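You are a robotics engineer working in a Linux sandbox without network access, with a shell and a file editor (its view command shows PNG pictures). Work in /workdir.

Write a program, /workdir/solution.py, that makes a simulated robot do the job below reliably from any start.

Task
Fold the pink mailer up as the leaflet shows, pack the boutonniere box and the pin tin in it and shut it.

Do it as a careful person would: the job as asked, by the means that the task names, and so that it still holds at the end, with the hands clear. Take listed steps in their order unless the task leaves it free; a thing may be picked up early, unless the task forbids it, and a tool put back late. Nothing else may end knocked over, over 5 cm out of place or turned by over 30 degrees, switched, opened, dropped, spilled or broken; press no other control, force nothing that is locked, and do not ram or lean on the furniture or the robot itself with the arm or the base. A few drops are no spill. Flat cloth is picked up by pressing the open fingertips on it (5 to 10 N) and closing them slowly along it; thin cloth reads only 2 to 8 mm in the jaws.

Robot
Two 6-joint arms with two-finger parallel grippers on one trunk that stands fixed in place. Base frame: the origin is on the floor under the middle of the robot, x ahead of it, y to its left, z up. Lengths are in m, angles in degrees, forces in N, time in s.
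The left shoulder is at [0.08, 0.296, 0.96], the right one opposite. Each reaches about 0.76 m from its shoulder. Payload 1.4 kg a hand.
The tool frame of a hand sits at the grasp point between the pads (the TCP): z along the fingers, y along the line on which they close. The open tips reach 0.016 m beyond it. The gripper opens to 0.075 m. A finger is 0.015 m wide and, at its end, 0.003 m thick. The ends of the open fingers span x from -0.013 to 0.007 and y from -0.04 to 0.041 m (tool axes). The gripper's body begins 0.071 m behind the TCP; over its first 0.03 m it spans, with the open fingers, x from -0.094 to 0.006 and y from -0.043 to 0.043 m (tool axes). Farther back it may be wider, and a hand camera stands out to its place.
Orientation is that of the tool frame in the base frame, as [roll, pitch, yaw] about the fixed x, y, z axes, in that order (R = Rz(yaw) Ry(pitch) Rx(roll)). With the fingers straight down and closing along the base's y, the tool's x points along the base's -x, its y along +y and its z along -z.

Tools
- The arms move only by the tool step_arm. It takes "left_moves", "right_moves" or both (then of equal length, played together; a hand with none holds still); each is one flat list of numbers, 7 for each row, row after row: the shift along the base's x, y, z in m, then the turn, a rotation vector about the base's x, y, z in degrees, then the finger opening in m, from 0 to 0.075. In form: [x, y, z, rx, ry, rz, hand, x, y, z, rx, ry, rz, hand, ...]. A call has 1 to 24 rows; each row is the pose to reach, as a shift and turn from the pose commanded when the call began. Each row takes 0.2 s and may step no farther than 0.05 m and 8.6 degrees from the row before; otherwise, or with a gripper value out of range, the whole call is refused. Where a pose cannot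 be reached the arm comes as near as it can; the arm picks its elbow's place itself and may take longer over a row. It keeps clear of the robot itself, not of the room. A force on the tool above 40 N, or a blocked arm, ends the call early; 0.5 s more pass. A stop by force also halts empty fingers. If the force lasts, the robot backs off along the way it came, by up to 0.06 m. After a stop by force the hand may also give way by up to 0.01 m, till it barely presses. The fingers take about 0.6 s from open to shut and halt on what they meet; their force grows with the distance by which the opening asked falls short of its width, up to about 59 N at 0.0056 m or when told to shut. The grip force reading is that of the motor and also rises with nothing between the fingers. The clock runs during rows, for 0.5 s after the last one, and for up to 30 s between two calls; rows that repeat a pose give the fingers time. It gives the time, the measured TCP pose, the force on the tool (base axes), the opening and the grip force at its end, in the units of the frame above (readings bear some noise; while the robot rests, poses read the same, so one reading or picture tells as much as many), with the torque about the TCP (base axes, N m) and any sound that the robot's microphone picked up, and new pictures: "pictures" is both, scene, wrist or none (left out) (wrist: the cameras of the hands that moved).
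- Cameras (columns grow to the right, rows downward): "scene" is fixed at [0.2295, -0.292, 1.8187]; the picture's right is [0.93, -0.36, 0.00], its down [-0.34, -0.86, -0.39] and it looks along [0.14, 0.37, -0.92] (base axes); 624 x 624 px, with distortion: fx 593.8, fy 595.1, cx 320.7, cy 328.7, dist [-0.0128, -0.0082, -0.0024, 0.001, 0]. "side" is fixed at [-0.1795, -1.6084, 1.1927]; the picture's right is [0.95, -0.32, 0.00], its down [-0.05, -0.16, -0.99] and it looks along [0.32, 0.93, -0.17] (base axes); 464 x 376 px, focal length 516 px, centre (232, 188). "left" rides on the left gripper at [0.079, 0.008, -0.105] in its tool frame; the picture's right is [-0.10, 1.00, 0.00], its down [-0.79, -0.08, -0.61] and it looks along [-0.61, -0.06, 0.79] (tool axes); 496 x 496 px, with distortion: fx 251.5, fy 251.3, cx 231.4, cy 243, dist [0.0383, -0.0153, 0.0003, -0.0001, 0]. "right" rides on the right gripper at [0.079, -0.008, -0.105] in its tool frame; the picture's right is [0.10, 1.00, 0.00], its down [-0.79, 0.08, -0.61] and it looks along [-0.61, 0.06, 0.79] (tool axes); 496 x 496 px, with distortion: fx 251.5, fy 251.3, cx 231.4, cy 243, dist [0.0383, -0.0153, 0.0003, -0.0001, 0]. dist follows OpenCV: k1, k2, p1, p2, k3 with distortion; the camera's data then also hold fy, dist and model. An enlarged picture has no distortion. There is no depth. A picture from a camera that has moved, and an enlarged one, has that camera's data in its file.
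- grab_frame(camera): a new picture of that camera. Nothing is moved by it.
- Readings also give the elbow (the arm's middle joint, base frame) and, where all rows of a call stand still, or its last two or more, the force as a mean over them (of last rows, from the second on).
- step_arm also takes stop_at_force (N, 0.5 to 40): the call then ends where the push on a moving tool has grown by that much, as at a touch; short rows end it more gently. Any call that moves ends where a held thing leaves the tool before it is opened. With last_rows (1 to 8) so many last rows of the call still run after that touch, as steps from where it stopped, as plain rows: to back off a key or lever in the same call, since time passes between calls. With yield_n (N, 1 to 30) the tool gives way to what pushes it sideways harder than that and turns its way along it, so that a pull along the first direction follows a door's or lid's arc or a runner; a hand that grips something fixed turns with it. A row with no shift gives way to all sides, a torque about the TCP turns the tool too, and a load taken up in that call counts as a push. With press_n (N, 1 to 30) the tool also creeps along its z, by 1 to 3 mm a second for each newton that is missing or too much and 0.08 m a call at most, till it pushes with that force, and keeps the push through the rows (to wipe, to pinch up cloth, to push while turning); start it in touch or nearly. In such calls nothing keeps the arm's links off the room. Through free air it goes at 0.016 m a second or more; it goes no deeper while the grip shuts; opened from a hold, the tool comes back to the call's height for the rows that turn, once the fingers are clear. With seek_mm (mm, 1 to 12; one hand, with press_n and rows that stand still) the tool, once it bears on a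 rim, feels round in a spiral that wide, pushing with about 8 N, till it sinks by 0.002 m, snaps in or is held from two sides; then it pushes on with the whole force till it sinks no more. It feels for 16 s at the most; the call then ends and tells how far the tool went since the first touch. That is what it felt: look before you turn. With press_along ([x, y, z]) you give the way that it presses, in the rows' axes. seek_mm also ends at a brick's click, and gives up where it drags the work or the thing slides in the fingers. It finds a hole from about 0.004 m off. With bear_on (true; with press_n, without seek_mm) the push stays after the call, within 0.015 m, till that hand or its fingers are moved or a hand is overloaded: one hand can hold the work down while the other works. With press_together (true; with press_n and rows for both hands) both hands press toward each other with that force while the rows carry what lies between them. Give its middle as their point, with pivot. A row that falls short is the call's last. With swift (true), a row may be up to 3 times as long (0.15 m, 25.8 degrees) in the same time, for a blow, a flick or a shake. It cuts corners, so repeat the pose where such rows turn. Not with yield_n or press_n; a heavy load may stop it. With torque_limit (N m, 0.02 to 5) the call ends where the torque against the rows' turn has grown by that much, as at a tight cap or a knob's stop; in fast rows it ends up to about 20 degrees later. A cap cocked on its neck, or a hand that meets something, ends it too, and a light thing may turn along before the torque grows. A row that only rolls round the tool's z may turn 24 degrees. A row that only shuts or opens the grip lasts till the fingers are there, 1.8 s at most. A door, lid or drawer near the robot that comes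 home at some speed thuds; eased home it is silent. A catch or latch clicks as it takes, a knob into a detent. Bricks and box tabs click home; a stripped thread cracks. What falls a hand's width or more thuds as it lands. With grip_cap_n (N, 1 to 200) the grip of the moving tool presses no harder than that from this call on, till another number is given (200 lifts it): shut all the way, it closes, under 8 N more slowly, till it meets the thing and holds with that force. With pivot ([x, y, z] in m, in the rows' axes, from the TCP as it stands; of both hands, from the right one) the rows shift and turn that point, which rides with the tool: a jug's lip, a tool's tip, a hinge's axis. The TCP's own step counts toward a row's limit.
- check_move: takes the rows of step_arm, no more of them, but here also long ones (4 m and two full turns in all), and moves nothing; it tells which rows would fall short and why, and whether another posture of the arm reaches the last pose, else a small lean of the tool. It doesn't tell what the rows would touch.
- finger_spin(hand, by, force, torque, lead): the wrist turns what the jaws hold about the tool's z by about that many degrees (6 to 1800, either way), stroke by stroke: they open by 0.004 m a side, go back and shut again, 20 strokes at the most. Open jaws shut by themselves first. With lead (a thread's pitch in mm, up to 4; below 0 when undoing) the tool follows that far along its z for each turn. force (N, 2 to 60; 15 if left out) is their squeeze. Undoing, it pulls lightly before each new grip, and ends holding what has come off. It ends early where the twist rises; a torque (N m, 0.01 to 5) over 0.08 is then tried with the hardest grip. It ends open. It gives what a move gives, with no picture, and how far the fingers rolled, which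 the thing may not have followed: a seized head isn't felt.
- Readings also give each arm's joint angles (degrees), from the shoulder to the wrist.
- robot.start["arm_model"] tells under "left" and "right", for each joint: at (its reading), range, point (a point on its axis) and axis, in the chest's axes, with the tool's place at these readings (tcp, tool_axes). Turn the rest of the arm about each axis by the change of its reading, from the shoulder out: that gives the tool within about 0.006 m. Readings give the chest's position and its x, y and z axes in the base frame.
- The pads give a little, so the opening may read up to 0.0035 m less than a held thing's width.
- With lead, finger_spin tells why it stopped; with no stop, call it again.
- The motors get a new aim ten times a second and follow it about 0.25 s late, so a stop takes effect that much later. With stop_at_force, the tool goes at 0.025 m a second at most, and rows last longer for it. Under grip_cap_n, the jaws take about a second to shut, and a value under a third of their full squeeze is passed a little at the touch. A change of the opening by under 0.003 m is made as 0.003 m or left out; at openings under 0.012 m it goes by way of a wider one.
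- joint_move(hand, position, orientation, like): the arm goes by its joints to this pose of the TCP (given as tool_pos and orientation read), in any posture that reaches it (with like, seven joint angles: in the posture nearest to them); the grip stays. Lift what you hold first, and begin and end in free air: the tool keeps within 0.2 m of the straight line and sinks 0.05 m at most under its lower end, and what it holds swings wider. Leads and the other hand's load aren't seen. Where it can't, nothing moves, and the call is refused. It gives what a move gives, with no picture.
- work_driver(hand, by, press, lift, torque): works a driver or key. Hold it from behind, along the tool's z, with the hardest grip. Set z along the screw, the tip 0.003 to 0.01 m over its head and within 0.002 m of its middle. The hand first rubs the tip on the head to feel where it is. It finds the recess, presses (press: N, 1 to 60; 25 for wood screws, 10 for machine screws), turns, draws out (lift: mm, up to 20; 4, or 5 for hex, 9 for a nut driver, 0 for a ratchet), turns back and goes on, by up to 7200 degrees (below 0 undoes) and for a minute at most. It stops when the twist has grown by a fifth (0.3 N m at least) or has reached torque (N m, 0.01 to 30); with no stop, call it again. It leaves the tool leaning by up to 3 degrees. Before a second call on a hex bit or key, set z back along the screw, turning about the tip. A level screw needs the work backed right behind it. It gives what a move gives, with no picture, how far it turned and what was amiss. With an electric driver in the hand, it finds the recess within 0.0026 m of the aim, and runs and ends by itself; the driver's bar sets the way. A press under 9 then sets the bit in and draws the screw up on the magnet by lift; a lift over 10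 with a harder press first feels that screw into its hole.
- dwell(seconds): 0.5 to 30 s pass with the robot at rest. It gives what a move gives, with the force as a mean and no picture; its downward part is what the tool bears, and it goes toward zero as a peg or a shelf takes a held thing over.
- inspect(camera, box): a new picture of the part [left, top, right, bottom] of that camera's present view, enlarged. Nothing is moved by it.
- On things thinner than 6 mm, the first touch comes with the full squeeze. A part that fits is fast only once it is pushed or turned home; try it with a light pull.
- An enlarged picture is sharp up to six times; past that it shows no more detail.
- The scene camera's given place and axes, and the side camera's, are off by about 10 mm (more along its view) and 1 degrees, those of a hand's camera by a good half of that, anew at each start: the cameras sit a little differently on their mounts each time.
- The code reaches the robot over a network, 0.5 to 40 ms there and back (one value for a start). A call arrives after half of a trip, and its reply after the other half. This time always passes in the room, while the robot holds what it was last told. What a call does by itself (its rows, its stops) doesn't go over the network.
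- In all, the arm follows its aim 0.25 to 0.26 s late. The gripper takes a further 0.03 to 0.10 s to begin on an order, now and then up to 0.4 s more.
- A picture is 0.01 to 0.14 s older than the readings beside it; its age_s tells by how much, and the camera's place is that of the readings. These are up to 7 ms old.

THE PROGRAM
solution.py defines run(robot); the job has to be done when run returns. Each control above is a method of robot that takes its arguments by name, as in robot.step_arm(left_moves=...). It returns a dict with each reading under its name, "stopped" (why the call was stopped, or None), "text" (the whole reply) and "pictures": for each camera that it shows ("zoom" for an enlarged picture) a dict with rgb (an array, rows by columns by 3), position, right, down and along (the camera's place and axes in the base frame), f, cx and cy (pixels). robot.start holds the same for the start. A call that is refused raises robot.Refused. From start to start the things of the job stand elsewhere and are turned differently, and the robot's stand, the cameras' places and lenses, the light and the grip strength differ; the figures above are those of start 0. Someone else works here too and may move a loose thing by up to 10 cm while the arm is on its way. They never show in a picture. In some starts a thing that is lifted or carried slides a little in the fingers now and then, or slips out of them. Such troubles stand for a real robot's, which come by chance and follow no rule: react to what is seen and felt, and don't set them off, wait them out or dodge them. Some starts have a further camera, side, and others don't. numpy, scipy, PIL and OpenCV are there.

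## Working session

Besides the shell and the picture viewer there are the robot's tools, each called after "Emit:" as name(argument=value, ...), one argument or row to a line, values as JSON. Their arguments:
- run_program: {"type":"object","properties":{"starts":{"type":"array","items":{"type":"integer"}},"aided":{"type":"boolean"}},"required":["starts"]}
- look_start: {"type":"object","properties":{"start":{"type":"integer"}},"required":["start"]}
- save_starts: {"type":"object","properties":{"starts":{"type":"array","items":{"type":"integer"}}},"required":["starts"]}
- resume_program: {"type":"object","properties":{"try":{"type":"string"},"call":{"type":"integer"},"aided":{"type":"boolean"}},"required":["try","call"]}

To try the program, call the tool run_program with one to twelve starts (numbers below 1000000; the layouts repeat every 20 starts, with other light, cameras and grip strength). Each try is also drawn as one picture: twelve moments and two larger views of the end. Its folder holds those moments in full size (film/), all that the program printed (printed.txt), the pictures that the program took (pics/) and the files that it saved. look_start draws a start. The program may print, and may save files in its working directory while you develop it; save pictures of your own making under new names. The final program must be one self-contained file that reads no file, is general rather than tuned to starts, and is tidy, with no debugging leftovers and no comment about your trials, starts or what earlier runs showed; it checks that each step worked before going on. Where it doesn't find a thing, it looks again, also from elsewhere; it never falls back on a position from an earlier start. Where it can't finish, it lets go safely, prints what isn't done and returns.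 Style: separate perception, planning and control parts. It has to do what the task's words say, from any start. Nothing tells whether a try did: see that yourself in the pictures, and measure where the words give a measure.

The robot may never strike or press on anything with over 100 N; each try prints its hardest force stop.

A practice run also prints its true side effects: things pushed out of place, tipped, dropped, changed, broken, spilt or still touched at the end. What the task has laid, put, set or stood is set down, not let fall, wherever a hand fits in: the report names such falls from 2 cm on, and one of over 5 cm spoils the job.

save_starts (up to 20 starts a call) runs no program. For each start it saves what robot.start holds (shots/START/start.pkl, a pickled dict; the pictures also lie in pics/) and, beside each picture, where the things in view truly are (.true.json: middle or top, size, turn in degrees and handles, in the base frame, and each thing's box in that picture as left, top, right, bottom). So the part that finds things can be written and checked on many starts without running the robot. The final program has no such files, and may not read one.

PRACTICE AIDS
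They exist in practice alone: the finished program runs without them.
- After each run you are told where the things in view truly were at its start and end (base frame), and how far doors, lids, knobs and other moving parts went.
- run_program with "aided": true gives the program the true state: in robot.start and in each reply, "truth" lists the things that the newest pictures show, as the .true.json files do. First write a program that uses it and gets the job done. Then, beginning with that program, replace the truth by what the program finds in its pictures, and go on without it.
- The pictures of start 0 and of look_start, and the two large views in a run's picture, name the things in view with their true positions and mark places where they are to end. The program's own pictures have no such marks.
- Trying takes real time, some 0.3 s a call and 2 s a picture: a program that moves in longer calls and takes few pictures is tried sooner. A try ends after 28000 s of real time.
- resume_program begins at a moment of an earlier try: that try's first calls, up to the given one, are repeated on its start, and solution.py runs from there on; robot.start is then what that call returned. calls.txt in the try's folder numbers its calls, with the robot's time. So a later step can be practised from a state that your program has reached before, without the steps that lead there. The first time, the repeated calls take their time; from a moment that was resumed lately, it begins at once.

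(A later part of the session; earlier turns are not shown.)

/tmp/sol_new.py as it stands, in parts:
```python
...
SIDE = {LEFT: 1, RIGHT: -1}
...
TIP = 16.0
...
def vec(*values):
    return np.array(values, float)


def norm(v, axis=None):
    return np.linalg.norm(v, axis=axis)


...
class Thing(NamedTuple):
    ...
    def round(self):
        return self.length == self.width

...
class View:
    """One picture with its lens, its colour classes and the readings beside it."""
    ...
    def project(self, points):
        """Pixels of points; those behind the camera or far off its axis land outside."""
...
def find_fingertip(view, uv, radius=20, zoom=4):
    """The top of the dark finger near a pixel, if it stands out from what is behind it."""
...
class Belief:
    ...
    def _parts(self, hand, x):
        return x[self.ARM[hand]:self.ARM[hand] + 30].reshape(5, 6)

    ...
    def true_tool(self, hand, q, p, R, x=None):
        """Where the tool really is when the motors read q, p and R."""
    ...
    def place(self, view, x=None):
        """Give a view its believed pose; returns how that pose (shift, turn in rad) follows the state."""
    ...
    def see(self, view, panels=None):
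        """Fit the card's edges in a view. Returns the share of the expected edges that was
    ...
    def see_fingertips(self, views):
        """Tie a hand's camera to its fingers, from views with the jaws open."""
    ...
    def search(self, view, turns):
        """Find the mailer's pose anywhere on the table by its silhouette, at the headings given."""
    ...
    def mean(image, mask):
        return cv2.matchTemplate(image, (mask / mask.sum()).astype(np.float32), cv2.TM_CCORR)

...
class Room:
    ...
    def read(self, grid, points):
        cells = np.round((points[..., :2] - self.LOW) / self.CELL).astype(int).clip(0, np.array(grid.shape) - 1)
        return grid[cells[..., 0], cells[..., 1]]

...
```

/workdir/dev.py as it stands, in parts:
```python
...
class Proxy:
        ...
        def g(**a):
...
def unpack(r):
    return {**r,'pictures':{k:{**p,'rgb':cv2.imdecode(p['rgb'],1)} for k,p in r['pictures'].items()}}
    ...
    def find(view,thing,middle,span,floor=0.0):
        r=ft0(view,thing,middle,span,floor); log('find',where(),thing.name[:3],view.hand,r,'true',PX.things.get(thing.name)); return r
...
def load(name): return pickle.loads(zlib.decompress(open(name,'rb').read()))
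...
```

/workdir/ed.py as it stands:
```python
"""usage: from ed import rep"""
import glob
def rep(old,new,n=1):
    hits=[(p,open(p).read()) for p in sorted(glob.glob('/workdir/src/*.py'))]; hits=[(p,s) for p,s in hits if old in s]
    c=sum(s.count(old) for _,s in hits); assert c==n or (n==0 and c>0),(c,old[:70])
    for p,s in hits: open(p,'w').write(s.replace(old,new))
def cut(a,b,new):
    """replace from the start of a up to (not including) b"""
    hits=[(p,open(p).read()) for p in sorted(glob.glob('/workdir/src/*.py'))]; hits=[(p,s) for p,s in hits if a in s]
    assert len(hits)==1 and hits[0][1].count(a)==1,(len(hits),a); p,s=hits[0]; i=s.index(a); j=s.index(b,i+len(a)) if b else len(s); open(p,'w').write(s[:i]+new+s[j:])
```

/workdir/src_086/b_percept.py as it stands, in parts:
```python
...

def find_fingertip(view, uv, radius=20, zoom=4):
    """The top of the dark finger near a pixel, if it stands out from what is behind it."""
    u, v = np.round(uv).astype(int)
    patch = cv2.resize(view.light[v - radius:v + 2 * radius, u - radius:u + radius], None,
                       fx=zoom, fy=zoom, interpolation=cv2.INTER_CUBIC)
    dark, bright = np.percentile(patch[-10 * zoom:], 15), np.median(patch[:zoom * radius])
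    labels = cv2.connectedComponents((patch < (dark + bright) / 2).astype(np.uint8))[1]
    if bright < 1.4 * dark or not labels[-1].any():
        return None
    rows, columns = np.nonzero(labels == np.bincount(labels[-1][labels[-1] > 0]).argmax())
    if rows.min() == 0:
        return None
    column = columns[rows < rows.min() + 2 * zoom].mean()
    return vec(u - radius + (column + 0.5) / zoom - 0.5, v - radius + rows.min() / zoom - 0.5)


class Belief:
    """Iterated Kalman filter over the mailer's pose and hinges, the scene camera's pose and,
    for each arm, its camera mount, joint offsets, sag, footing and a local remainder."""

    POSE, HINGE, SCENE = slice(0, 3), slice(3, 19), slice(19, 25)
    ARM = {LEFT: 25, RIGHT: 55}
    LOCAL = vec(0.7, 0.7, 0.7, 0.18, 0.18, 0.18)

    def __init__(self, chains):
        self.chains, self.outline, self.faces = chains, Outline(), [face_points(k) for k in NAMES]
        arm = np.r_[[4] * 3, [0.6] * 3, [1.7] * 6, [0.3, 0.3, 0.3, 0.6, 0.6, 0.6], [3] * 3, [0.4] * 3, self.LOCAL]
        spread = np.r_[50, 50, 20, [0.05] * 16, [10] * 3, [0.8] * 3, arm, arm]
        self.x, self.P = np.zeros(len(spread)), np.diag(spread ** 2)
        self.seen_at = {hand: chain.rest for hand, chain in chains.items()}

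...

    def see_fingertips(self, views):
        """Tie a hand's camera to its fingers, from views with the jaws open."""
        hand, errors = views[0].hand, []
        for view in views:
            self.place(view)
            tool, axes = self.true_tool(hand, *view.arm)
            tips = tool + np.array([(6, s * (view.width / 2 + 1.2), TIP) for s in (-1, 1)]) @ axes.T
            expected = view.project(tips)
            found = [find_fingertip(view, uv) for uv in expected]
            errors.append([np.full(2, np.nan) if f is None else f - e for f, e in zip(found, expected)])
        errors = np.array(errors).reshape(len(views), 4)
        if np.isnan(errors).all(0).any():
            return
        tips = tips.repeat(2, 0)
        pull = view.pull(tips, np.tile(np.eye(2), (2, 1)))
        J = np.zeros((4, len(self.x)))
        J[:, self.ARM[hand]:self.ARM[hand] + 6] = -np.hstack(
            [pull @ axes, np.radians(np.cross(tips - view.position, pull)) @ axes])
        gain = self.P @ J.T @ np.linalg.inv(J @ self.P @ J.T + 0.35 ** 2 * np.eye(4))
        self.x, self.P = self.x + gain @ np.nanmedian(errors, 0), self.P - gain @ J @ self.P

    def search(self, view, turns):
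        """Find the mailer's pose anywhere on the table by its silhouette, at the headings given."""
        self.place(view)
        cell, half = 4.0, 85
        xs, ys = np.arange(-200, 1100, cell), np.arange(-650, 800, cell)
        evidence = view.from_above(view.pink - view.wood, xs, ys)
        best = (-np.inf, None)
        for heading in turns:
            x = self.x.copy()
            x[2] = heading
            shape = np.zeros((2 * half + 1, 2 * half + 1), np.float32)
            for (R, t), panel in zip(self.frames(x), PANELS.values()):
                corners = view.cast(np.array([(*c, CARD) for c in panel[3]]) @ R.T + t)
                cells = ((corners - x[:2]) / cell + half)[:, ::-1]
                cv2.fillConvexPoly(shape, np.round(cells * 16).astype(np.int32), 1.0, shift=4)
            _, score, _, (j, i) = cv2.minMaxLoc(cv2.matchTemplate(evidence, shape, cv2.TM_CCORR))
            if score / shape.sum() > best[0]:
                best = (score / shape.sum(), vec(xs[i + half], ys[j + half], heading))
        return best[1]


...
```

View /workdir/m72.png

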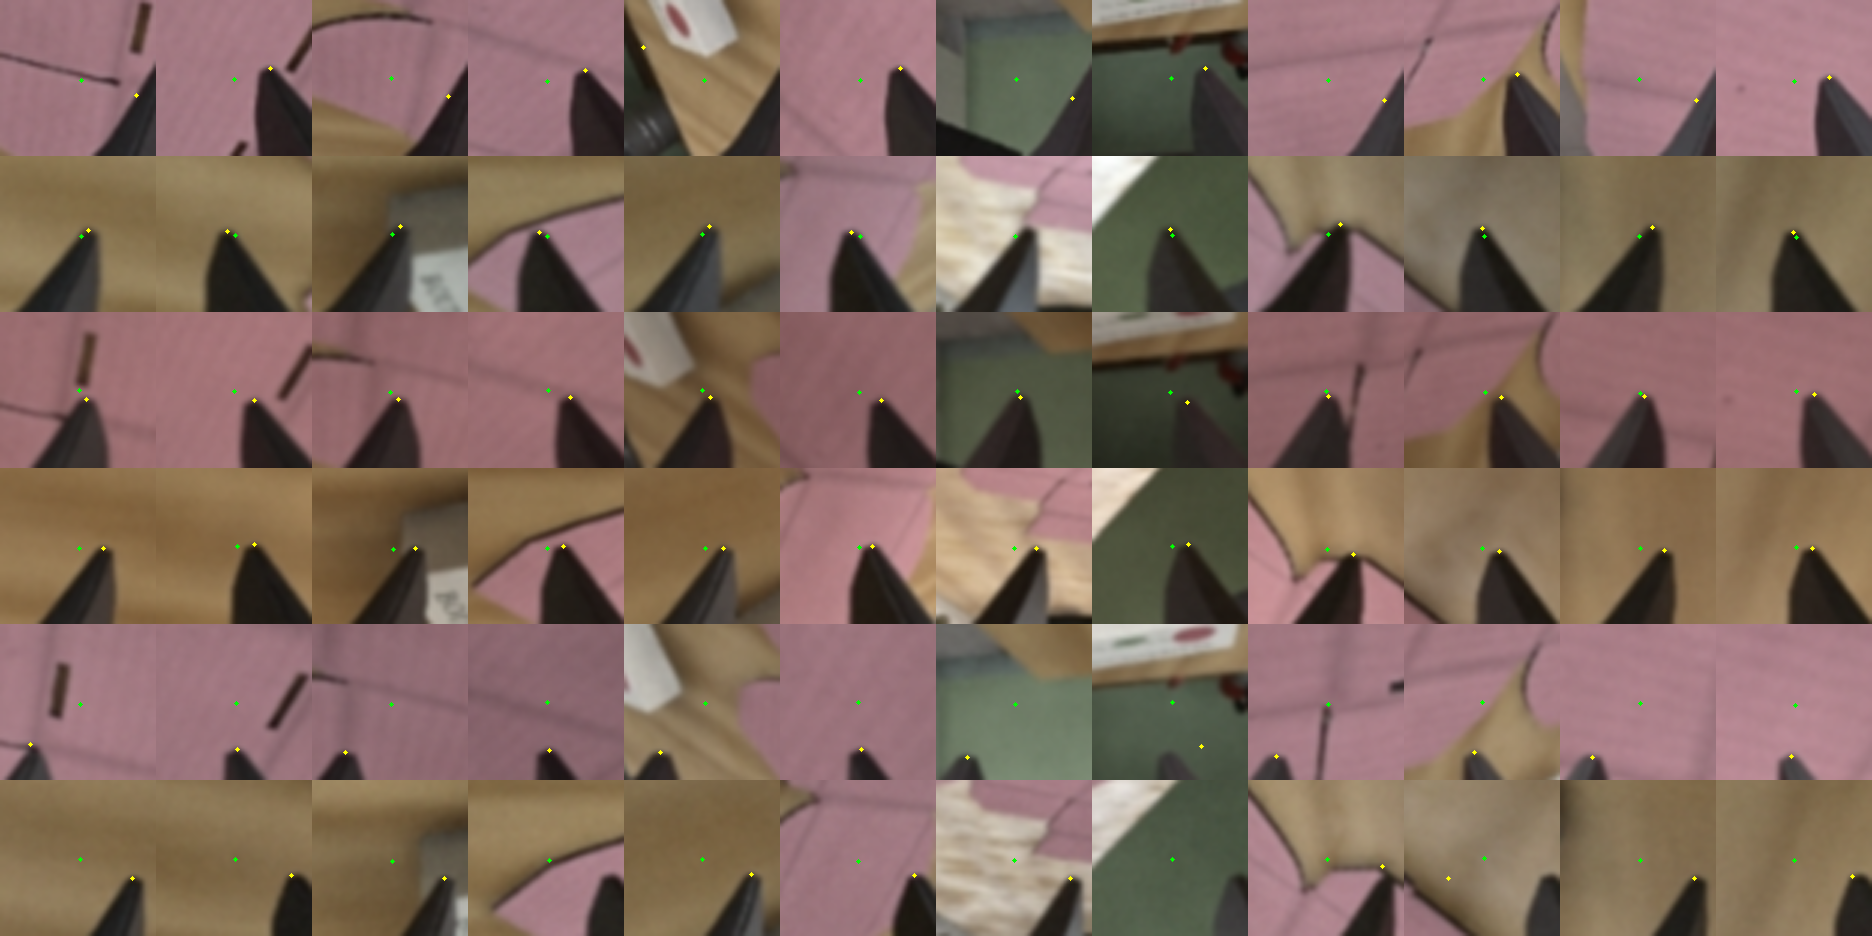

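```bash
cd /workdir && python3 - <<'EOF'
from ed import *
cut('''    def see_fingertips(self, views):''','''    def search(self, view, turns):''','''    def see_fingertips(self, views):
        """Tie a hand's camera to its fingers, from views with the jaws open. The search narrows
        round the places where the tips turn out to be."""
        hand, x, P = views[0].hand, self.x, self.P
        for radius in (40, 24, 20):
            errors = []
            for view in views:
                self.place(view, x)
                tool, axes = self.true_tool(hand, *view.arm, x)
                tips = tool + np.array([(6, s * (view.width / 2 + 1.2), TIP) for s in (-1, 1)]) @ axes.T
                expected = view.project(tips)
                found = [find_fingertip(view, uv, radius) for uv in expected]
                errors.append([np.full(2, np.nan) if f is None else f - e for f, e in zip(found, expected)])
            errors = np.array(errors).reshape(len(views), 4)
            if np.isnan(errors).all(0).any():
                continue
            tips = tips.repeat(2, 0)
            pull = view.pull(tips, np.tile(np.eye(2), (2, 1)))
            J = np.zeros((4, len(x)))
            J[:, self.ARM[hand]:self.ARM[hand] + 6] = -np.hstack(
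                [pull @ axes, np.radians(np.cross(tips - view.position, pull)) @ axes])
            gain = self.P @ J.T @ np.linalg.inv(J @ self.P @ J.T + 0.35 ** 2 * np.eye(4))
            x, P = self.x + gain @ (np.nanmedian(errors, 0) + J @ (x - self.x)), self.P - gain @ J @ self.P
        self.x, self.P = x, P

''')
rep('def find_fingertip(view, uv, radius=20, zoom=4):','def find_fingertip(view, uv, radius, zoom=4):')
rep('arm = np.r_[[4] * 3, [0.6] * 3,','arm = np.r_[5, 5, 6, [0.6] * 3,')
EOF
cat > t72h.py <<'EOF'
import sys; sys.argv=sys.argv[:1]
from dev import *
import json,b_percept
job,*_=load('runs/089_start72/ck1.z'); b=job.belief
for run in ('72','32','12'):
    pre,shots=pickle.load(open(f'runs/089_start{run}/cal1.pkl','rb')); bb=load(f'runs/089_start{run}/ck1.z')[0].belief
    bb.x,bb.P=pre[0].copy(),pre[1].copy()
    for h in SIDE: i=np.arange(3)+bb.ARM[h]; bb.P[i,i]=np.array([25,25,36])
    V={h:[View(h,unpack(r)['pictures'][h],r) for r in shots] for h in SIDE}
    for h in SIDE: bb.see_fingertips(V[h])
    sh=np.array([[bb.see(v) for v in pair] for pair in zip(*V.values())])
    print(run,(sh.T*100).round().astype(int).tolist(),bb.pose,'off',bb._parts('left',bb.x)[1],'mount',bb._parts('left',bb.x)[0],bb._parts('right',bb.x)[0])
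pre,shots=pickle.load(open('runs/089_start72/cal1.pkl','rb')); R=[unpack(r) for r in shots]
def views(d,h):
    out=[]
    for f,r in zip(sorted(glob.glob(d+f'/pics/*_{h}.png'))[1:7],R):
        j=json.load(open(f[:-3]+'json')); p=dict(r['pictures'][h]); p['rgb']=cv2.imread(f)[...,::-1]
        for k in ('f','fy','cx','cy','dist'): p[k]=j[k]
        out.append(View(h,p,r))
    return out
ff=b_percept.find_fingertip
for d in sorted(glob.glob('runs/07[378]_*')+glob.glob('runs/08[26]_*')):
    s=d[5:]
    for h in SIDE:
        b.x,b.P=pre[0].copy(),pre[1].copy(); i=np.arange(3)+b.ARM[h]; b.P[i,i]=np.array([25,25,36]); got=[]
        def spy(v,uv,r):
            f=ff(v,uv,r); got.append([np.nan]*2 if f is None else f-uv); return f
        b_percept.find_fingertip=spy
        b.see_fingertips(views(d,h)); g=np.array(got).reshape(3,6,4)
        m=b._parts(h,b.x)[0]; ok=(np.abs(g[2]).reshape(6,2,2).max(2)<3).sum(0); first=np.nanmedian(g[0],0)
        s+=f' | {first.round().astype(int).tolist()}{"!" if np.abs(first[::2]).max()>18 or first[1::2].min()<-18 else ""} {m[:3].round().astype(int).tolist()} r{m[5]:.1f} {ok}'
    print(s)
EOF
python3 t72h.py
```

```text
72 [[92, 90, 93, 98, 100, 83], [79, 85, 93, 93, 94, 89]] [418.3 146.4 -25.3] off [ 0.9 -0.1 -0.1 -0.1  1.7 -0.9] mount [  8.9  -8.8 -17.8   1.2  -0.2  -0.2] [ 1.7 -1.4 -6.3  0.   0.2 -0.6]
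32 [[92, 91, 97, 98, 100, 84], [80, 89, 93, 94, 94, 87]] [420.8 145.6 -25.4] off [ 0.9  0.2 -0.4  0.1  1.8 -1.1] mount [-1.7 -3.6  3.5 -0.3  0.5 -0.5] [ 1.5 -3.4 -2.6  0.  -0.1  0.2]
12 [[95, 98, 96, 99, 99, 73], [95, 97, 96, 93, 97, 84]] [418.7 145.1 -25.4] off [ 1.1  0.1 -0.2 -0.2  1.8 -0.8] mount [-2.9  3.5 16.  -0.2  0.9 -0.2] [ -0.3 -11.4   3.9  -0.4   0.1   0.1]
073_start20 | [10, -3, -6, -2] [7, 0, -15] r0.1 [6 4] | [-3, 5, -11, 5] [6, 3, -5] r-0.3 [5 5]
073_start21 | [-9, -4, 6, -3] [-7, 0, 10] r-0.7 [6 5] | [8, 2, 2, 2] [3, -3, -4] r-0.2 [5 5]
073_start22 | [4, -2, -9, 0] [6, 2, -12] r-0.2 [6 5] | [-4, -6, 0, -5] [-4, 1, 2] r-0.3 [6 5]
073_start25 | [-9, -3, 5, -4] [-7, 0, 10] r-0.2 [6 5] | [4, -5, 0, -7] [0, -1, -5] r0.5 [4 5]
073_start27 | [-2, 8, -4, 8] [4, 2, 1] r-0.1 [5 5] | [0, -2, -3, 0] [1, 1, -2] r-0.5 [5 5]
073_start28 | [1, 11, -5, 12] [7, 2, -1] r-0.2 [6 5] | [-16, 6, -9, 8] [-1, 6, 8] r-0.6 [5 5]
073_start32 | [3, 3, 1, 3] [3, -1, -1] r-0.3 [6 6] | [6, 0, 3, 0] [1, -3, -2] r0.1 [5 6]
073_start37 | [2, -3, -1, -3] [0, 0, -3] r0.1 [6 6] | [6, -3, -2, -3] [3, -1, -8] r-0.1 [5 4]
073_start38 | [7, 7, -6, 9] [11, 1, -9] r-0.5 [5 6] | [12, -6, 13, -6] [-4, -6, -1] r0.1 [6 5]
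073_start39 | [2, 2, 11, 2] [-2, -3, 7] r-0.0 [6 5] | [-9, 4, 2, 4] [-4, 2, 10] r0.2 [5 6]
077_start20 | [10, -3, -6, -2] [7, 0, -15] r0.1 [6 4] | [-3, 5, -11, 5] [6, 3, -5] r-0.3 [5 5]
077_start21 | [-9, -4, 6, -3] [-7, 0, 9] r-0.7 [6 5] | [8, 2, 2, 2] [4, -3, -5] r-0.2 [5 5]
077_start22 | [4, -2, -9, 0] [6, 2, -12] r-0.2 [6 6] | [-4, -6, 0, -5] [-4, 1, 2] r-0.3 [6 5]
077_start26 | [8, -2, 5, -2] [2, -3, -4] r-0.2 [6 5] | [-5, -7, -1, -7] [-4, 2, 1] r0.2 [5 5]
077_start27 | [-2, 8, -4, 8] [4, 2, 1] r-0.1 [5 5] | [0, -2, -3, 0] [1, 1, -2] r-0.4 [5 5]
077_start28 | [0, 11, -5, 12] [7, 2, -1] r-0.2 [6 5] | [-16, 6, -9, 8] [-1, 6, 8] r-0.6 [5 5]
077_start32 | [3, 3, 1, 3] [3, -1, -1] r-0.2 [6 6] | [6, 0, 3, 0] [1, -3, -1] r0.1 [5 6]
077_start33 | [13, -8, 1, -8] [3, -4, -13] r0.0 [6 6] | [9, 0, 10, -1] [-1, -5, 1] r0.3 [6 6]
077_start34 | [1, 4, -2, 5] [3, 1, 0] r-0.0 [5 6] | [6, 5, 7, 5] [2, -3, 2] r0.3 [5 5]
077_start36 | [11, 5, 7, 7] [5, -4, -2] r-0.2 [6 5] | [10, 9, 0, 7] [9, -3, -8] r0.3 [6 5]
077_start37 | [2, -3, -1, -3] [0, 0, -3] r0.1 [6 5] | [26, -20, -2, -3]! [36, -18, -50] r6.5 [0 4]
077_start39 | [2, 2, 11, 2] [-2, -3, 7] r-0.0 [6 6] | [-9, 4, 2, 4] [-3, 2, 10] r0.1 [6 5]
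078_start40 | [2, -5, 5, -7] [-3, -2, 0] r0.3 [6 4] | [-8, -8, -3, -6] [-5, 3, 2] r-0.3 [5 4]
078_start41 | [10, 3, -7, 4] [11, 0, -14] r-0.1 [6 6] | [1, 8, -2, 7] [4, 0, 1] r0.1 [5 5]
078_start42 | [0, -3, -5, -3] [1, 1, -5] r-0.4 [6 5] | [0, 1, 1, 2] [0, 0, 2] r0.1 [5 5]
078_start43 | [8, -4, 4, -3] [1, -3, -5] r-0.1 [5 5] | [0, -11, 0, -10] [-4, 1, -4] r-0.1 [4 5]
078_start44 | [12, 11, -5, 12] [14, -1, -12] r0.4 [6 6] | [-6, 6, 1, 7] [-1, 1, 9] r-0.2 [3 6]
078_start45 | [2, -1, -1, -1] [1, 0, -3] r-0.0 [6 6] | [-1, 3, -5, 1] [3, 1, -2] r-0.6 [5 4]
078_start47 | [2, 3, 2, 3] [2, -1, 1] r0.2 [5 4] | [-4, 11, -3, 13] [4, 1, 5] r-0.8 [5 5]
078_start48 | [9, 0, 1, 2] [5, -2, -7] r-0.3 [6 5] | [-3, 2, -6, 2] [2, 2, -1] r-0.1 [5 5]
078_start52 | [3, -4, -7, -4] [4, 1, -11] r-0.2 [6 5] | [-6, 3, -14, 3] [7, 5, -7] r-0.2 [5 6]
078_start57 | [-6, -12, 2, -12] [-8, 0, 2] r-0.1 [6 6] | [4, 1, 1, 3] [1, -1, 1] r-0.2 [0 4]
078_start58 | [6, 0, -10, 0] [9, 2, -15] r0.3 [6 5] | [3, -16, 6, -16] [-8, -2, -2] r0.3 [5 4]
078_start59 | [-1, 10, -16, 11] [12, 6, -11] r0.1 [6 5] | [-10, -10, -6, -9] [-5, 4, -1] r-0.2 [6 4]
082_start46 | [2, 8, -3, 8] [6, 1, -2] r0.1 [6 6] | [13, 5, -8, 3] [3, 4, 0] r0.3 [6 6]
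082_start49 | [12, 21, 2, 22] [15, -2, -2] r0.0 [6 5] | [0, -17, 1, 0] [-1, 0, 2] r0.2 [0 5]
082_start50 | [2, 16, -12, 16] [14, 4, -7] r0.1 [5 5] | [1, 4, -1, 6] [3, 0, 0] r-0.5 [6 4]
082_start51 | [4, 5, 1, 4] [4, -1, -1] r0.1 [6 5] | [5, -5, 0, -5] [1, -1, -6] r0.2 [5 5]
082_start53 | [11, 3, 4, 4] [6, -3, -5] r0.2 [6 6] | [-14, 4, -6, 4] [-2, 5, 8] r0.1 [6 6]
082_start54 | [-2, 1, 7, 0] [-3, -1, 6] r0.1 [5 5] | [3, 0, 5, 2] [-1, -2, 2] r-0.3 [5 6]
082_start55 | [6, 2, -7, 4] [8, 1, -11] r-0.2 [6 5] | [-7, -5, -5, -4] [-2, 3, -1] r-0.6 [6 5]
082_start56 | [0, 9, -1, 10] [4, 1, 2] r-0.1 [6 5] | [8, -7, 9, -7] [-4, -4, -1] r0.3 [6 6]
082_start60 | [-4, -2, -5, -3] [-1, 2, -2] r0.4 [5 4] | [-2, -7, 0, -7] [-4, 1, -1] r-0.1 [6 5]
082_start61 | [4, 0, -9, 2] [7, 2, -11] r-0.5 [6 5] | [22, -6, -7, -1]! [2, 2, -6] r-0.7 [0 4]
082_start65 | [8, -5, -5, -2] [5, 0, -12] r-0.4 [6 5] | [-1, 0, 0, 1] [-1, 0, 1] r-0.4 [4 5]
082_start79 | [0, 13, -13, 16] [13, 5, -7] r-0.3 [5 5] | [-3, 5, -5, 6] [4, 2, 0] r-0.2 [4 5]
086_start62 | [6, 8, 1, 7] [6, -1, -2] r0.2 [6 6] | [-5, -4, -6, -3] [0, 3, -2] r-0.1 [5 5]
086_start63 | [-4, -1, -21, -1]! [8, 7, -15] r0.2 [5 5] | [-2, -13, 10, -13] [-11, -1, 6] r0.7 [4 5]
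086_start64 | [-2, 1, -9, 1] [4, 3, -6] r0.2 [5 6] | [-4, 5, 0, 5] [1, 1, 3] r0.0 [6 5]
086_start67 | [-10, -6, -15, -7] [0, 6, -6] r0.1 [5 5] | [-2, -13, -2, -12] [-5, 1, -4] r-0.0 [4 4]
086_start68 | [-2, 8, -11, 10] [8, 4, -4] r-0.2 [6 5] | [-15, 8, -5, 10] [-2, 5, 12] r-0.5 [5 4]
086_start71 | [0, 0, -4, 1] [3, 1, -3] r-0.2 [6 6] | [3, 14, -2, 14] [8, -1, 1] r-0.1 [4 6]
086_start72 | [28, -7, 12, -4]! [8, -10, -17] r-0.5 [5 6] | [4, -3, -2, -2] [2, -1, -5] r-0.5 [6 6]
086_start76 | [5, 4, 8, 2] [0, -3, 3] r0.5 [6 5] | [-6, 3, -5, 3] [2, 3, 1] r-0.1 [6 5]
086_start77 | [-2, -5, -4, -7] [-1, 1, -4] r0.7 [6 6] | [-11, 0, -7, 2] [-1, 4, 3] r-0.1 [4 4]
086_start78 | [1, -8, -6, -7] [0, 1, -8] r-0.4 [6 5] | [-7, -6, 1, -5] [-6, 2, 5] r-0.6 [6 4]
086_start80 | [1, -6, -3, -7] [-1, 0, -5] r0.6 [5 4] | [-2, 0, 8, 1] [-5, -1, 8] r0.2 [6 6]
086_start86 | [13, -1, 6, -1] [4, -4, -7] r0.3 [6 5] | [-11, -5, -6, -5] [-4, 5, 3] r0.1 [6 6]
```

```bash
cd /workdir && python3 - <<'EOF'
from ed import *
cut('''    def see_fingertips(self, views):''','''    def search(self, view, turns):''','''    def see_fingertips(self, views):
        """Tie a hand's camera to its fingers, from views with the jaws open."""
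        def tips_in(view):
            self.place(view, x)
            tool, axes = self.true_tool(hand, *view.arm, x)
            return tool + np.array([(6, s * (view.width / 2 + 1.2), TIP) for s in (-1, 1)]) @ axes.T, axes

        hand, x, last = views[0].hand, self.x, views[-1]
        expected = np.array([view.project(tips_in(view)[0]) for view in views])
        errors = [fingertip_error(views, expected[:, finger]) for finger in (0, 1)]
        if any(error is None for error in errors):
            return
        for _ in range(3):
            tips, axes = tips_in(last)
            miss, tips = np.ravel(expected[-1] + errors - last.project(tips)), tips.repeat(2, 0)
            pull = last.pull(tips, np.tile(np.eye(2), (2, 1)))
            J = np.zeros((4, len(x)))
            J[:, self.ARM[hand]:self.ARM[hand] + 6] = -np.hstack(
                [pull @ axes, np.radians(np.cross(tips - last.position, pull)) @ axes])
            gain = self.P @ J.T @ np.linalg.inv(J @ self.P @ J.T + 0.35 ** 2 * np.eye(4))
            x = self.x + gain @ (miss + J @ (x - self.x))
        self.x, self.P = x, self.P - gain @ J @ self.P

''')
rep('def find_fingertip(view, uv, radius, zoom=4):','def find_fingertip(view, uv, radius=20, zoom=4):')
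rep('''    if rows.min() == 0:
        return None
    column = columns[rows < rows.min() + 2 * zoom].mean()
    return vec(u - radius + (column + 0.5) / zoom - 0.5, v - radius + rows.min() / zoom - 0.5)
''','''    column = columns[rows < rows.min() + 2 * zoom].mean()
    if rows.min() == 0 or abs(column / zoom - radius) > radius - 5:
        return None
    return vec(u - radius + (column + 0.5) / zoom - 0.5, v - radius + rows.min() / zoom - 0.5)


def fingertip_error(views, expected):
    """The offset of a fingertip from its expected pixels on which most views agree, or None."""
    shifts = [(u, v) for u in range(-30, 31, 10) for v in (-14, 0, 14)]
    finds = [(index, find_fingertip(view, uv + shift), uv)
             for index, (view, uv) in enumerate(zip(views, expected)) for shift in shifts]
    finds = np.array([(index, *found - uv) for index, found, uv in finds if found is not None]).reshape(-1, 3)
    groups = [finds[norm(finds[:, 1:] - find[1:], 1) < 3] for find in finds]
    group = max(groups, key=lambda group: (len(set(group[:, 0])), len(group)), default=finds)
    errors = [np.median(group[group[:, 0] == index, 1:], 0) for index in set(group[:, 0])]
    return np.median(errors, 0) if len(errors) > 1 else None
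''')
EOF
python3 - <<'EOF'
s=open('/workdir/t72h.py').read()
i=s.index('ff=b_percept')
s=s[:i]+'''fe=b_percept.fingertip_error
for d in sorted(glob.glob('runs/07[378]_*')+glob.glob('runs/08[26]_*')):
    s=d[5:]
    for h in SIDE:
        b.x,b.P=pre[0].copy(),pre[1].copy(); i=np.arange(3)+b.ARM[h]; b.P[i,i]=np.array([25,25,36]); got=[]; ok=[]; old=[]
        def spy(vs,ex):
            e=fe(vs,ex); got.append([np.nan]*2 if e is None else e)
            fs=[find_fingertip(v,uv+e) for v,uv in zip(vs,ex)] if e is not None else []
            ok.append(sum(f is not None and norm(f-uv-e)<3 for f,uv in zip(fs,ex)))
            o=[f-uv for v,uv in zip(vs,ex) for f in [find_fingertip(v,uv)] if f is not None]; old.append(np.median(o,0) if o else vec(99,99)); return e
        b_percept.fingertip_error=spy
        t=time.time(); b.see_fingertips(views(d,h)); g=np.ravel(got); dd=np.abs(g-np.ravel(old)).max()
        m=b._parts(h,b.x)[0]
        s+=f' | {g.round().tolist()} old{dd:.1f}{"!!" if dd>1.5 else ""} {m[:3].round().astype(int).tolist()} r{m[5]:.1f} {ok}'
    print(s.replace('.0,',',').replace('.0]',']').replace('np.int64',''))
print(time.time()-t)
'''
open('/workdir/t72h.py','w').write(s)
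EOF
python3 t72h.py
```

```text
72 [[92, 90, 93, 98, 100, 84], [80, 86, 93, 91, 94, 88]] [418.4 146.4 -25.3] off [ 0.9 -0.1 -0.1 -0.1  1.7 -0.9] mount [  8.8  -8.7 -17.8   1.2  -0.1  -0.2] [ 1.7 -1.4 -6.3  0.1  0.2 -0.6]
32 [[91, 91, 95, 98, 100, 84], [79, 89, 94, 94, 93, 87]] [420.9 145.7 -25.4] off [ 0.9  0.2 -0.5  0.1  1.9 -1.1] mount [-1.7 -3.6  3.5 -0.3  0.5 -0.5] [ 1.3 -3.6 -2.5  0.  -0.1  0. ]
12 [[96, 98, 96, 99, 99, 72], [95, 97, 96, 94, 97, 84]] [418.8 145.1 -25.4] off [ 1.1  0.1 -0.3 -0.1  1.8 -0.8] mount [-2.7  3.6 15.9 -0.2  0.9 -0.1] [ -0.5 -11.5   4.2  -0.4   0.2   0. ]
073_start20 | [10, -3, -6, -1] old1.2 [8, 0, -15] r-0.3 [(6), (4)] | [-3, 5, -10, 5] old0.7 [6, 3, -4] r-0.3 [(5), (5)]
073_start21 | [-9, -4, 6, -3] old0.6 [-7, 0, 9] r-0.5 [(6), (5)] | [8, 2, 3, 3] old0.8 [3, -3, -4] r-0.3 [(5), (5)]
073_start22 | [4, -2, -10, -0] old0.0 [6, 2, -12] r-0.2 [(6), (5)] | [-4, -6, 0, -5] old0.3 [-4, 1, 2] r-0.4 [(6), (5)]
073_start25 | [-9, -3, 5, -3] old0.9 [-7, 0, 9] r-0.3 [(6), (5)] | [2, -5, -1, -6] old0.6 [0, 0, -5] r0.5 [(4), (5)]
073_start27 | [-2, 8, -4, 8] old0.1 [4, 2, 1] r-0.1 [(5), (5)] | [-0, -2, -3, -0] old0.4 [1, 1, -2] r-0.6 [(5), (5)]
073_start28 | [1, 11, -6, 13] old0.2 [8, 2, -1] r-0.2 [(6), (5)] | [-16, 6, -8, 8] old115.5!! [-1, 6, 9] r-0.6 [(5), (5)]
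073_start32 | [3, 3, 1, 4] old0.0 [3, -1, -1] r-0.2 [(6), (6)] | [6, 0, 4, -0] old0.1 [1, -3, -2] r0.1 [(5), (6)]
073_start37 | [2, -3, -1, -3] old0.1 [0, 0, -3] r0.1 [(6), (6)] | [5, -3, -2, -3] old0.1 [2, -1, -7] r-0.0 [(5), (4)]
073_start38 | [7, 7, -6, 10] old0.4 [10, 1, -9] r-0.5 [(5), (6)] | [12, -6, 13, -6] old0.1 [-4, -6, -1] r0.0 [(6), (4)]
073_start39 | [2, 3, 11, 2] old0.2 [-2, -3, 7] r-0.0 [(6), (5)] | [-9, 4, 2, 4] old0.8 [-4, 2, 10] r0.2 [(5), (5)]
077_start20 | [10, -3, -6, -1] old1.2 [8, 0, -15] r-0.3 [(6), (4)] | [-3, 5, -10, 5] old0.7 [6, 3, -4] r-0.2 [(5), (5)]
077_start21 | [-9, -4, 6, -3] old0.7 [-7, 0, 9] r-0.5 [(6), (5)] | [8, 2, 3, 3] old0.8 [3, -3, -4] r-0.2 [(5), (5)]
077_start22 | [4, -2, -10, -0] old0.0 [6, 2, -12] r-0.2 [(6), (6)] | [-4, -6, 0, -5] old0.3 [-4, 1, 2] r-0.4 [(6), (5)]
077_start26 | [8, -2, 5, -2] old1.1 [1, -3, -4] r0.1 [(6), (5)] | [-6, -7, -1, -7] old0.1 [-5, 2, 2] r0.2 [(5), (5)]
077_start27 | [-2, 8, -4, 8] old1.0 [4, 2, 1] r-0.1 [(5), (5)] | [-0, -2, -3, -0] old0.4 [1, 1, -2] r-0.6 [(5), (5)]
077_start28 | [0, 11, -6, 13] old0.3 [8, 2, -1] r-0.2 [(6), (5)] | [-16, 6, -8, 8] old115.4!! [-1, 6, 9] r-0.6 [(5), (5)]
077_start32 | [3, 3, 1, 4] old0.2 [3, -1, -1] r-0.2 [(6), (6)] | [6, 0, 4, 0] old0.1 [1, -3, -1] r0.0 [(5), (6)]
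077_start33 | [13, -9, 1, -8] old0.2 [3, -4, -13] r0.0 [(6), (6)] | [9, -0, 10, -1] old0.1 [-1, -5, 1] r0.3 [(6), (6)]
077_start34 | [1, 4, -2, 5] old0.2 [3, 0, 0] r-0.1 [(5), (6)] | [6, 5, 7, 5] old0.8 [1, -4, 3] r0.2 [(5), (5)]
077_start36 | [11, 5, 7, 7] old0.2 [5, -4, -2] r-0.3 [(6), (5)] | [10, 9, -0, 7] old0.8 [9, -3, -7] r0.3 [(6), (5)]
077_start37 | [2, -3, -1, -3] old0.2 [0, 0, -3] r0.1 [(6), (5)] | [5, -2, -1, -3] old0.6 [2, -1, -7] r0.1 [(3), (4)]
077_start39 | [2, 3, 11, 2] old0.1 [-2, -3, 7] r-0.1 [(6), (6)] | [-9, 4, 2, 4] old0.8 [-4, 2, 10] r0.2 [(6), (5)]
078_start40 | [2, -6, 4, -5] old2.2!! [-3, -2, 0] r-0.3 [(6), (4)] | [-8, -7, -1, -6] old1.0 [-6, 3, 3] r-0.1 [(5), (4)]
078_start41 | [10, 3, -7, 5] old0.1 [11, 0, -14] r-0.1 [(6), (6)] | [0, 8, -1, 8] old1.6!! [4, 0, 2] r0.2 [(5), (5)]
078_start42 | [0, -3, -5, -3] old1.0 [1, 1, -5] r-0.1 [(6), (5)] | [-1, 2, 1, 2] old0.3 [0, 0, 2] r0.0 [(5), (5)]
078_start43 | [9, -4, 4, -3] old0.1 [1, -3, -5] r0.0 [(4), (5)] | [-1, -10, -1, -10] old0.7 [-4, 1, -3] r-0.0 [(4), (5)]
078_start44 | [12, 11, -5, 12] old0.3 [14, -1, -12] r0.3 [(6), (6)] | [-7, 7, 1, 8] old0.5 [-1, 2, 8] r-0.2 [(3), (5)]
078_start45 | [2, -1, -1, -0] old0.3 [1, 0, -3] r-0.0 [(6), (6)] | [-2, 3, -5, 4] old0.4 [3, 2, -1] r-0.5 [(5), (4)]
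078_start47 | [3, 3, 1, 3] old0.4 [2, -1, 0] r0.2 [(5), (4)] | [-5, 11, -3, 13] old0.6 [4, 2, 5] r-0.7 [(5), (5)]
078_start48 | [9, -0, 1, 2] old0.1 [5, -2, -7] r-0.3 [(6), (5)] | [-4, 2, -5, 2] old0.8 [1, 2, 0] r-0.1 [(5), (5)]
078_start52 | [4, -4, -8, -4] old0.0 [4, 1, -11] r0.1 [(6), (5)] | [-6, 3, -14, 3] old0.8 [6, 5, -7] r-0.3 [(5), (6)]
078_start57 | [-6, -12, 2, -12] old0.1 [-8, 0, 2] r-0.1 [(6), (6)] | [2, 2, 2, 3] old0.7 [1, -1, 1] r-0.2 [(5), (4)]
078_start58 | [6, 0, -11, -0] old1.1 [8, 2, -15] r0.6 [(6), (5)] | [3, -16, 6, -16] old0.2 [-8, -2, -2] r0.3 [(5), (4)]
078_start59 | [-0, 10, -17, 11] old1.4 [12, 6, -11] r0.1 [(6), (5)] | [-9, -10, -7, -9] old0.7 [-5, 4, -1] r-0.2 [(6), (4)]
082_start46 | [2, 8, -3, 8] old0.0 [6, 1, -2] r0.1 [(6), (6)] | [-7, 5, -8, 4] old0.3 [3, 4, 0] r0.3 [(6), (6)]
082_start49 | [12, 21, 2, 22] old0.1 [14, -2, -2] r0.2 [(6), (5)] | [-0, 1, 1, 0] old0.9 [-1, 0, 2] r0.2 [(5), (5)]
082_start50 | [2, 16, -12, 17] old0.4 [14, 4, -7] r0.2 [(5), (5)] | [1, 5, 0, 5] old0.9 [2, -1, 1] r-0.3 [(6), (5)]
082_start51 | [4, 5, 1, 4] old0.0 [4, -1, -1] r0.5 [(6), (5)] | [4, -5, -0, -5] old0.9 [0, -1, -6] r0.1 [(5), (5)]
082_start53 | [11, 3, 4, 4] old0.1 [6, -3, -5] r0.2 [(6), (6)] | [-15, 4, -6, 4] old0.5 [-2, 5, 8] r0.1 [(6), (6)]
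082_start54 | [-2, 1, 6, 0] old0.2 [-3, -1, 6] r0.0 [(5), (5)] | [3, 0, 5, 2] old0.5 [-1, -2, 2] r-0.4 [(5), (6)]
082_start55 | [6, 2, -8, 4] old1.0 [8, 1, -11] r-0.2 [(6), (5)] | [-6, -5, -5, -4] old0.1 [-2, 3, -1] r-0.5 [(6), (5)]
082_start56 | [-0, 9, -1, 10] old0.1 [4, 1, 2] r-0.1 [(6), (5)] | [8, -7, 9, -8] old0.2 [-4, -4, -1] r0.2 [(6), (6)]
082_start60 | [-4, -2, -5, -1] old1.4 [0, 2, -1] r-0.1 [(5), (4)] | [-2, -7, 1, -7] old0.8 [-4, 1, 0] r-0.1 [(6), (5)]
082_start61 | [4, -0, -9, 2] old0.0 [7, 2, -11] r-0.2 [(6), (5)] | [-2, 1, -6, -0] old0.8 [3, 2, -4] r0.3 [(4), (4)]
082_start65 | [8, -5, -5, -2] old0.0 [5, 0, -12] r-0.5 [(6), (5)] | [-2, -0, -0, 1] old0.5 [-1, 1, 2] r-0.3 [(4), (5)]
082_start79 | [1, 13, -14, 16] old0.2 [13, 5, -7] r-0.3 [(5), (5)] | [-2, 6, -5, 6] old0.8 [4, 1, -1] r-0.2 [(5), (5)]
086_start62 | [7, 8, 1, 8] old0.1 [6, -1, -2] r0.3 [(6), (6)] | [-6, -3, -7, -3] old0.6 [0, 3, -2] r-0.1 [(5), (5)]
086_start63 | [-4, -1, -21, -1] old28.3!! [8, 7, -16] r0.2 [(5), (5)] | [-3, -12, 10, -13] old0.7 [-11, -1, 7] r0.7 [(4), (5)]
086_start64 | [-2, 1, -10, 1] old0.1 [4, 3, -6] r0.1 [(5), (6)] | [-4, 5, -1, 5] old0.9 [1, 1, 4] r-0.0 [(6), (5)]
086_start67 | [-9, -6, -15, -7] old1.0 [-1, 6, -7] r0.4 [(5), (5)] | [-2, -12, -2, -12] old0.2 [-5, 1, -4] r0.0 [(4), (4)]
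086_start68 | [-2, 8, -11, 10] old0.2 [8, 4, -5] r-0.3 [(6), (5)] | [-15, 8, -4, 10] old0.9 [-1, 5, 11] r-0.5 [(5), (4)]
086_start71 | [0, 1, -4, 1] old0.0 [2, 1, -3] r-0.2 [(6), (6)] | [2, 14, -2, 14] old0.9 [8, -1, 1] r-0.1 [(4), (6)]
086_start72 | [28, -7, 12, -3] old105.6!! [8, -10, -17] r-0.5 [(5), (6)] | [3, -3, -2, -2] old0.3 [2, -1, -5] r-0.5 [(6), (6)]
086_start76 | [5, 4, 8, 3] old0.3 [0, -3, 3] r0.3 [(6), (5)] | [-5, 3, -5, 4] old0.1 [2, 2, 1] r-0.2 [(6), (5)]
086_start77 | [-2, -4, -4, -7] old0.1 [-1, 1, -4] r0.7 [(6), (6)] | [-10, 3, -7, 2] old15.6!! [0, 4, 3] r0.3 [(3), (4)]
086_start78 | [1, -8, -6, -6] old0.1 [0, 1, -8] r-0.4 [(6), (5)] | [-6, -6, 1, -3] old0.1 [-6, 2, 5] r-0.6 [(6), (4)]
086_start80 | [1, -6, -3, -7] old0.1 [-1, 0, -6] r0.4 [(5), (4)] | [-3, 0, 9, 1] old0.8 [-5, -1, 9] r0.3 [(6), (6)]
086_start86 | [13, -1, 6, 1] old1.6!! [5, -4, -7] r-0.3 [(6), (5)] | [-11, -5, -6, -5] old0.0 [-4, 5, 3] r0.1 [(6), (6)]
0.21638751029968262
```

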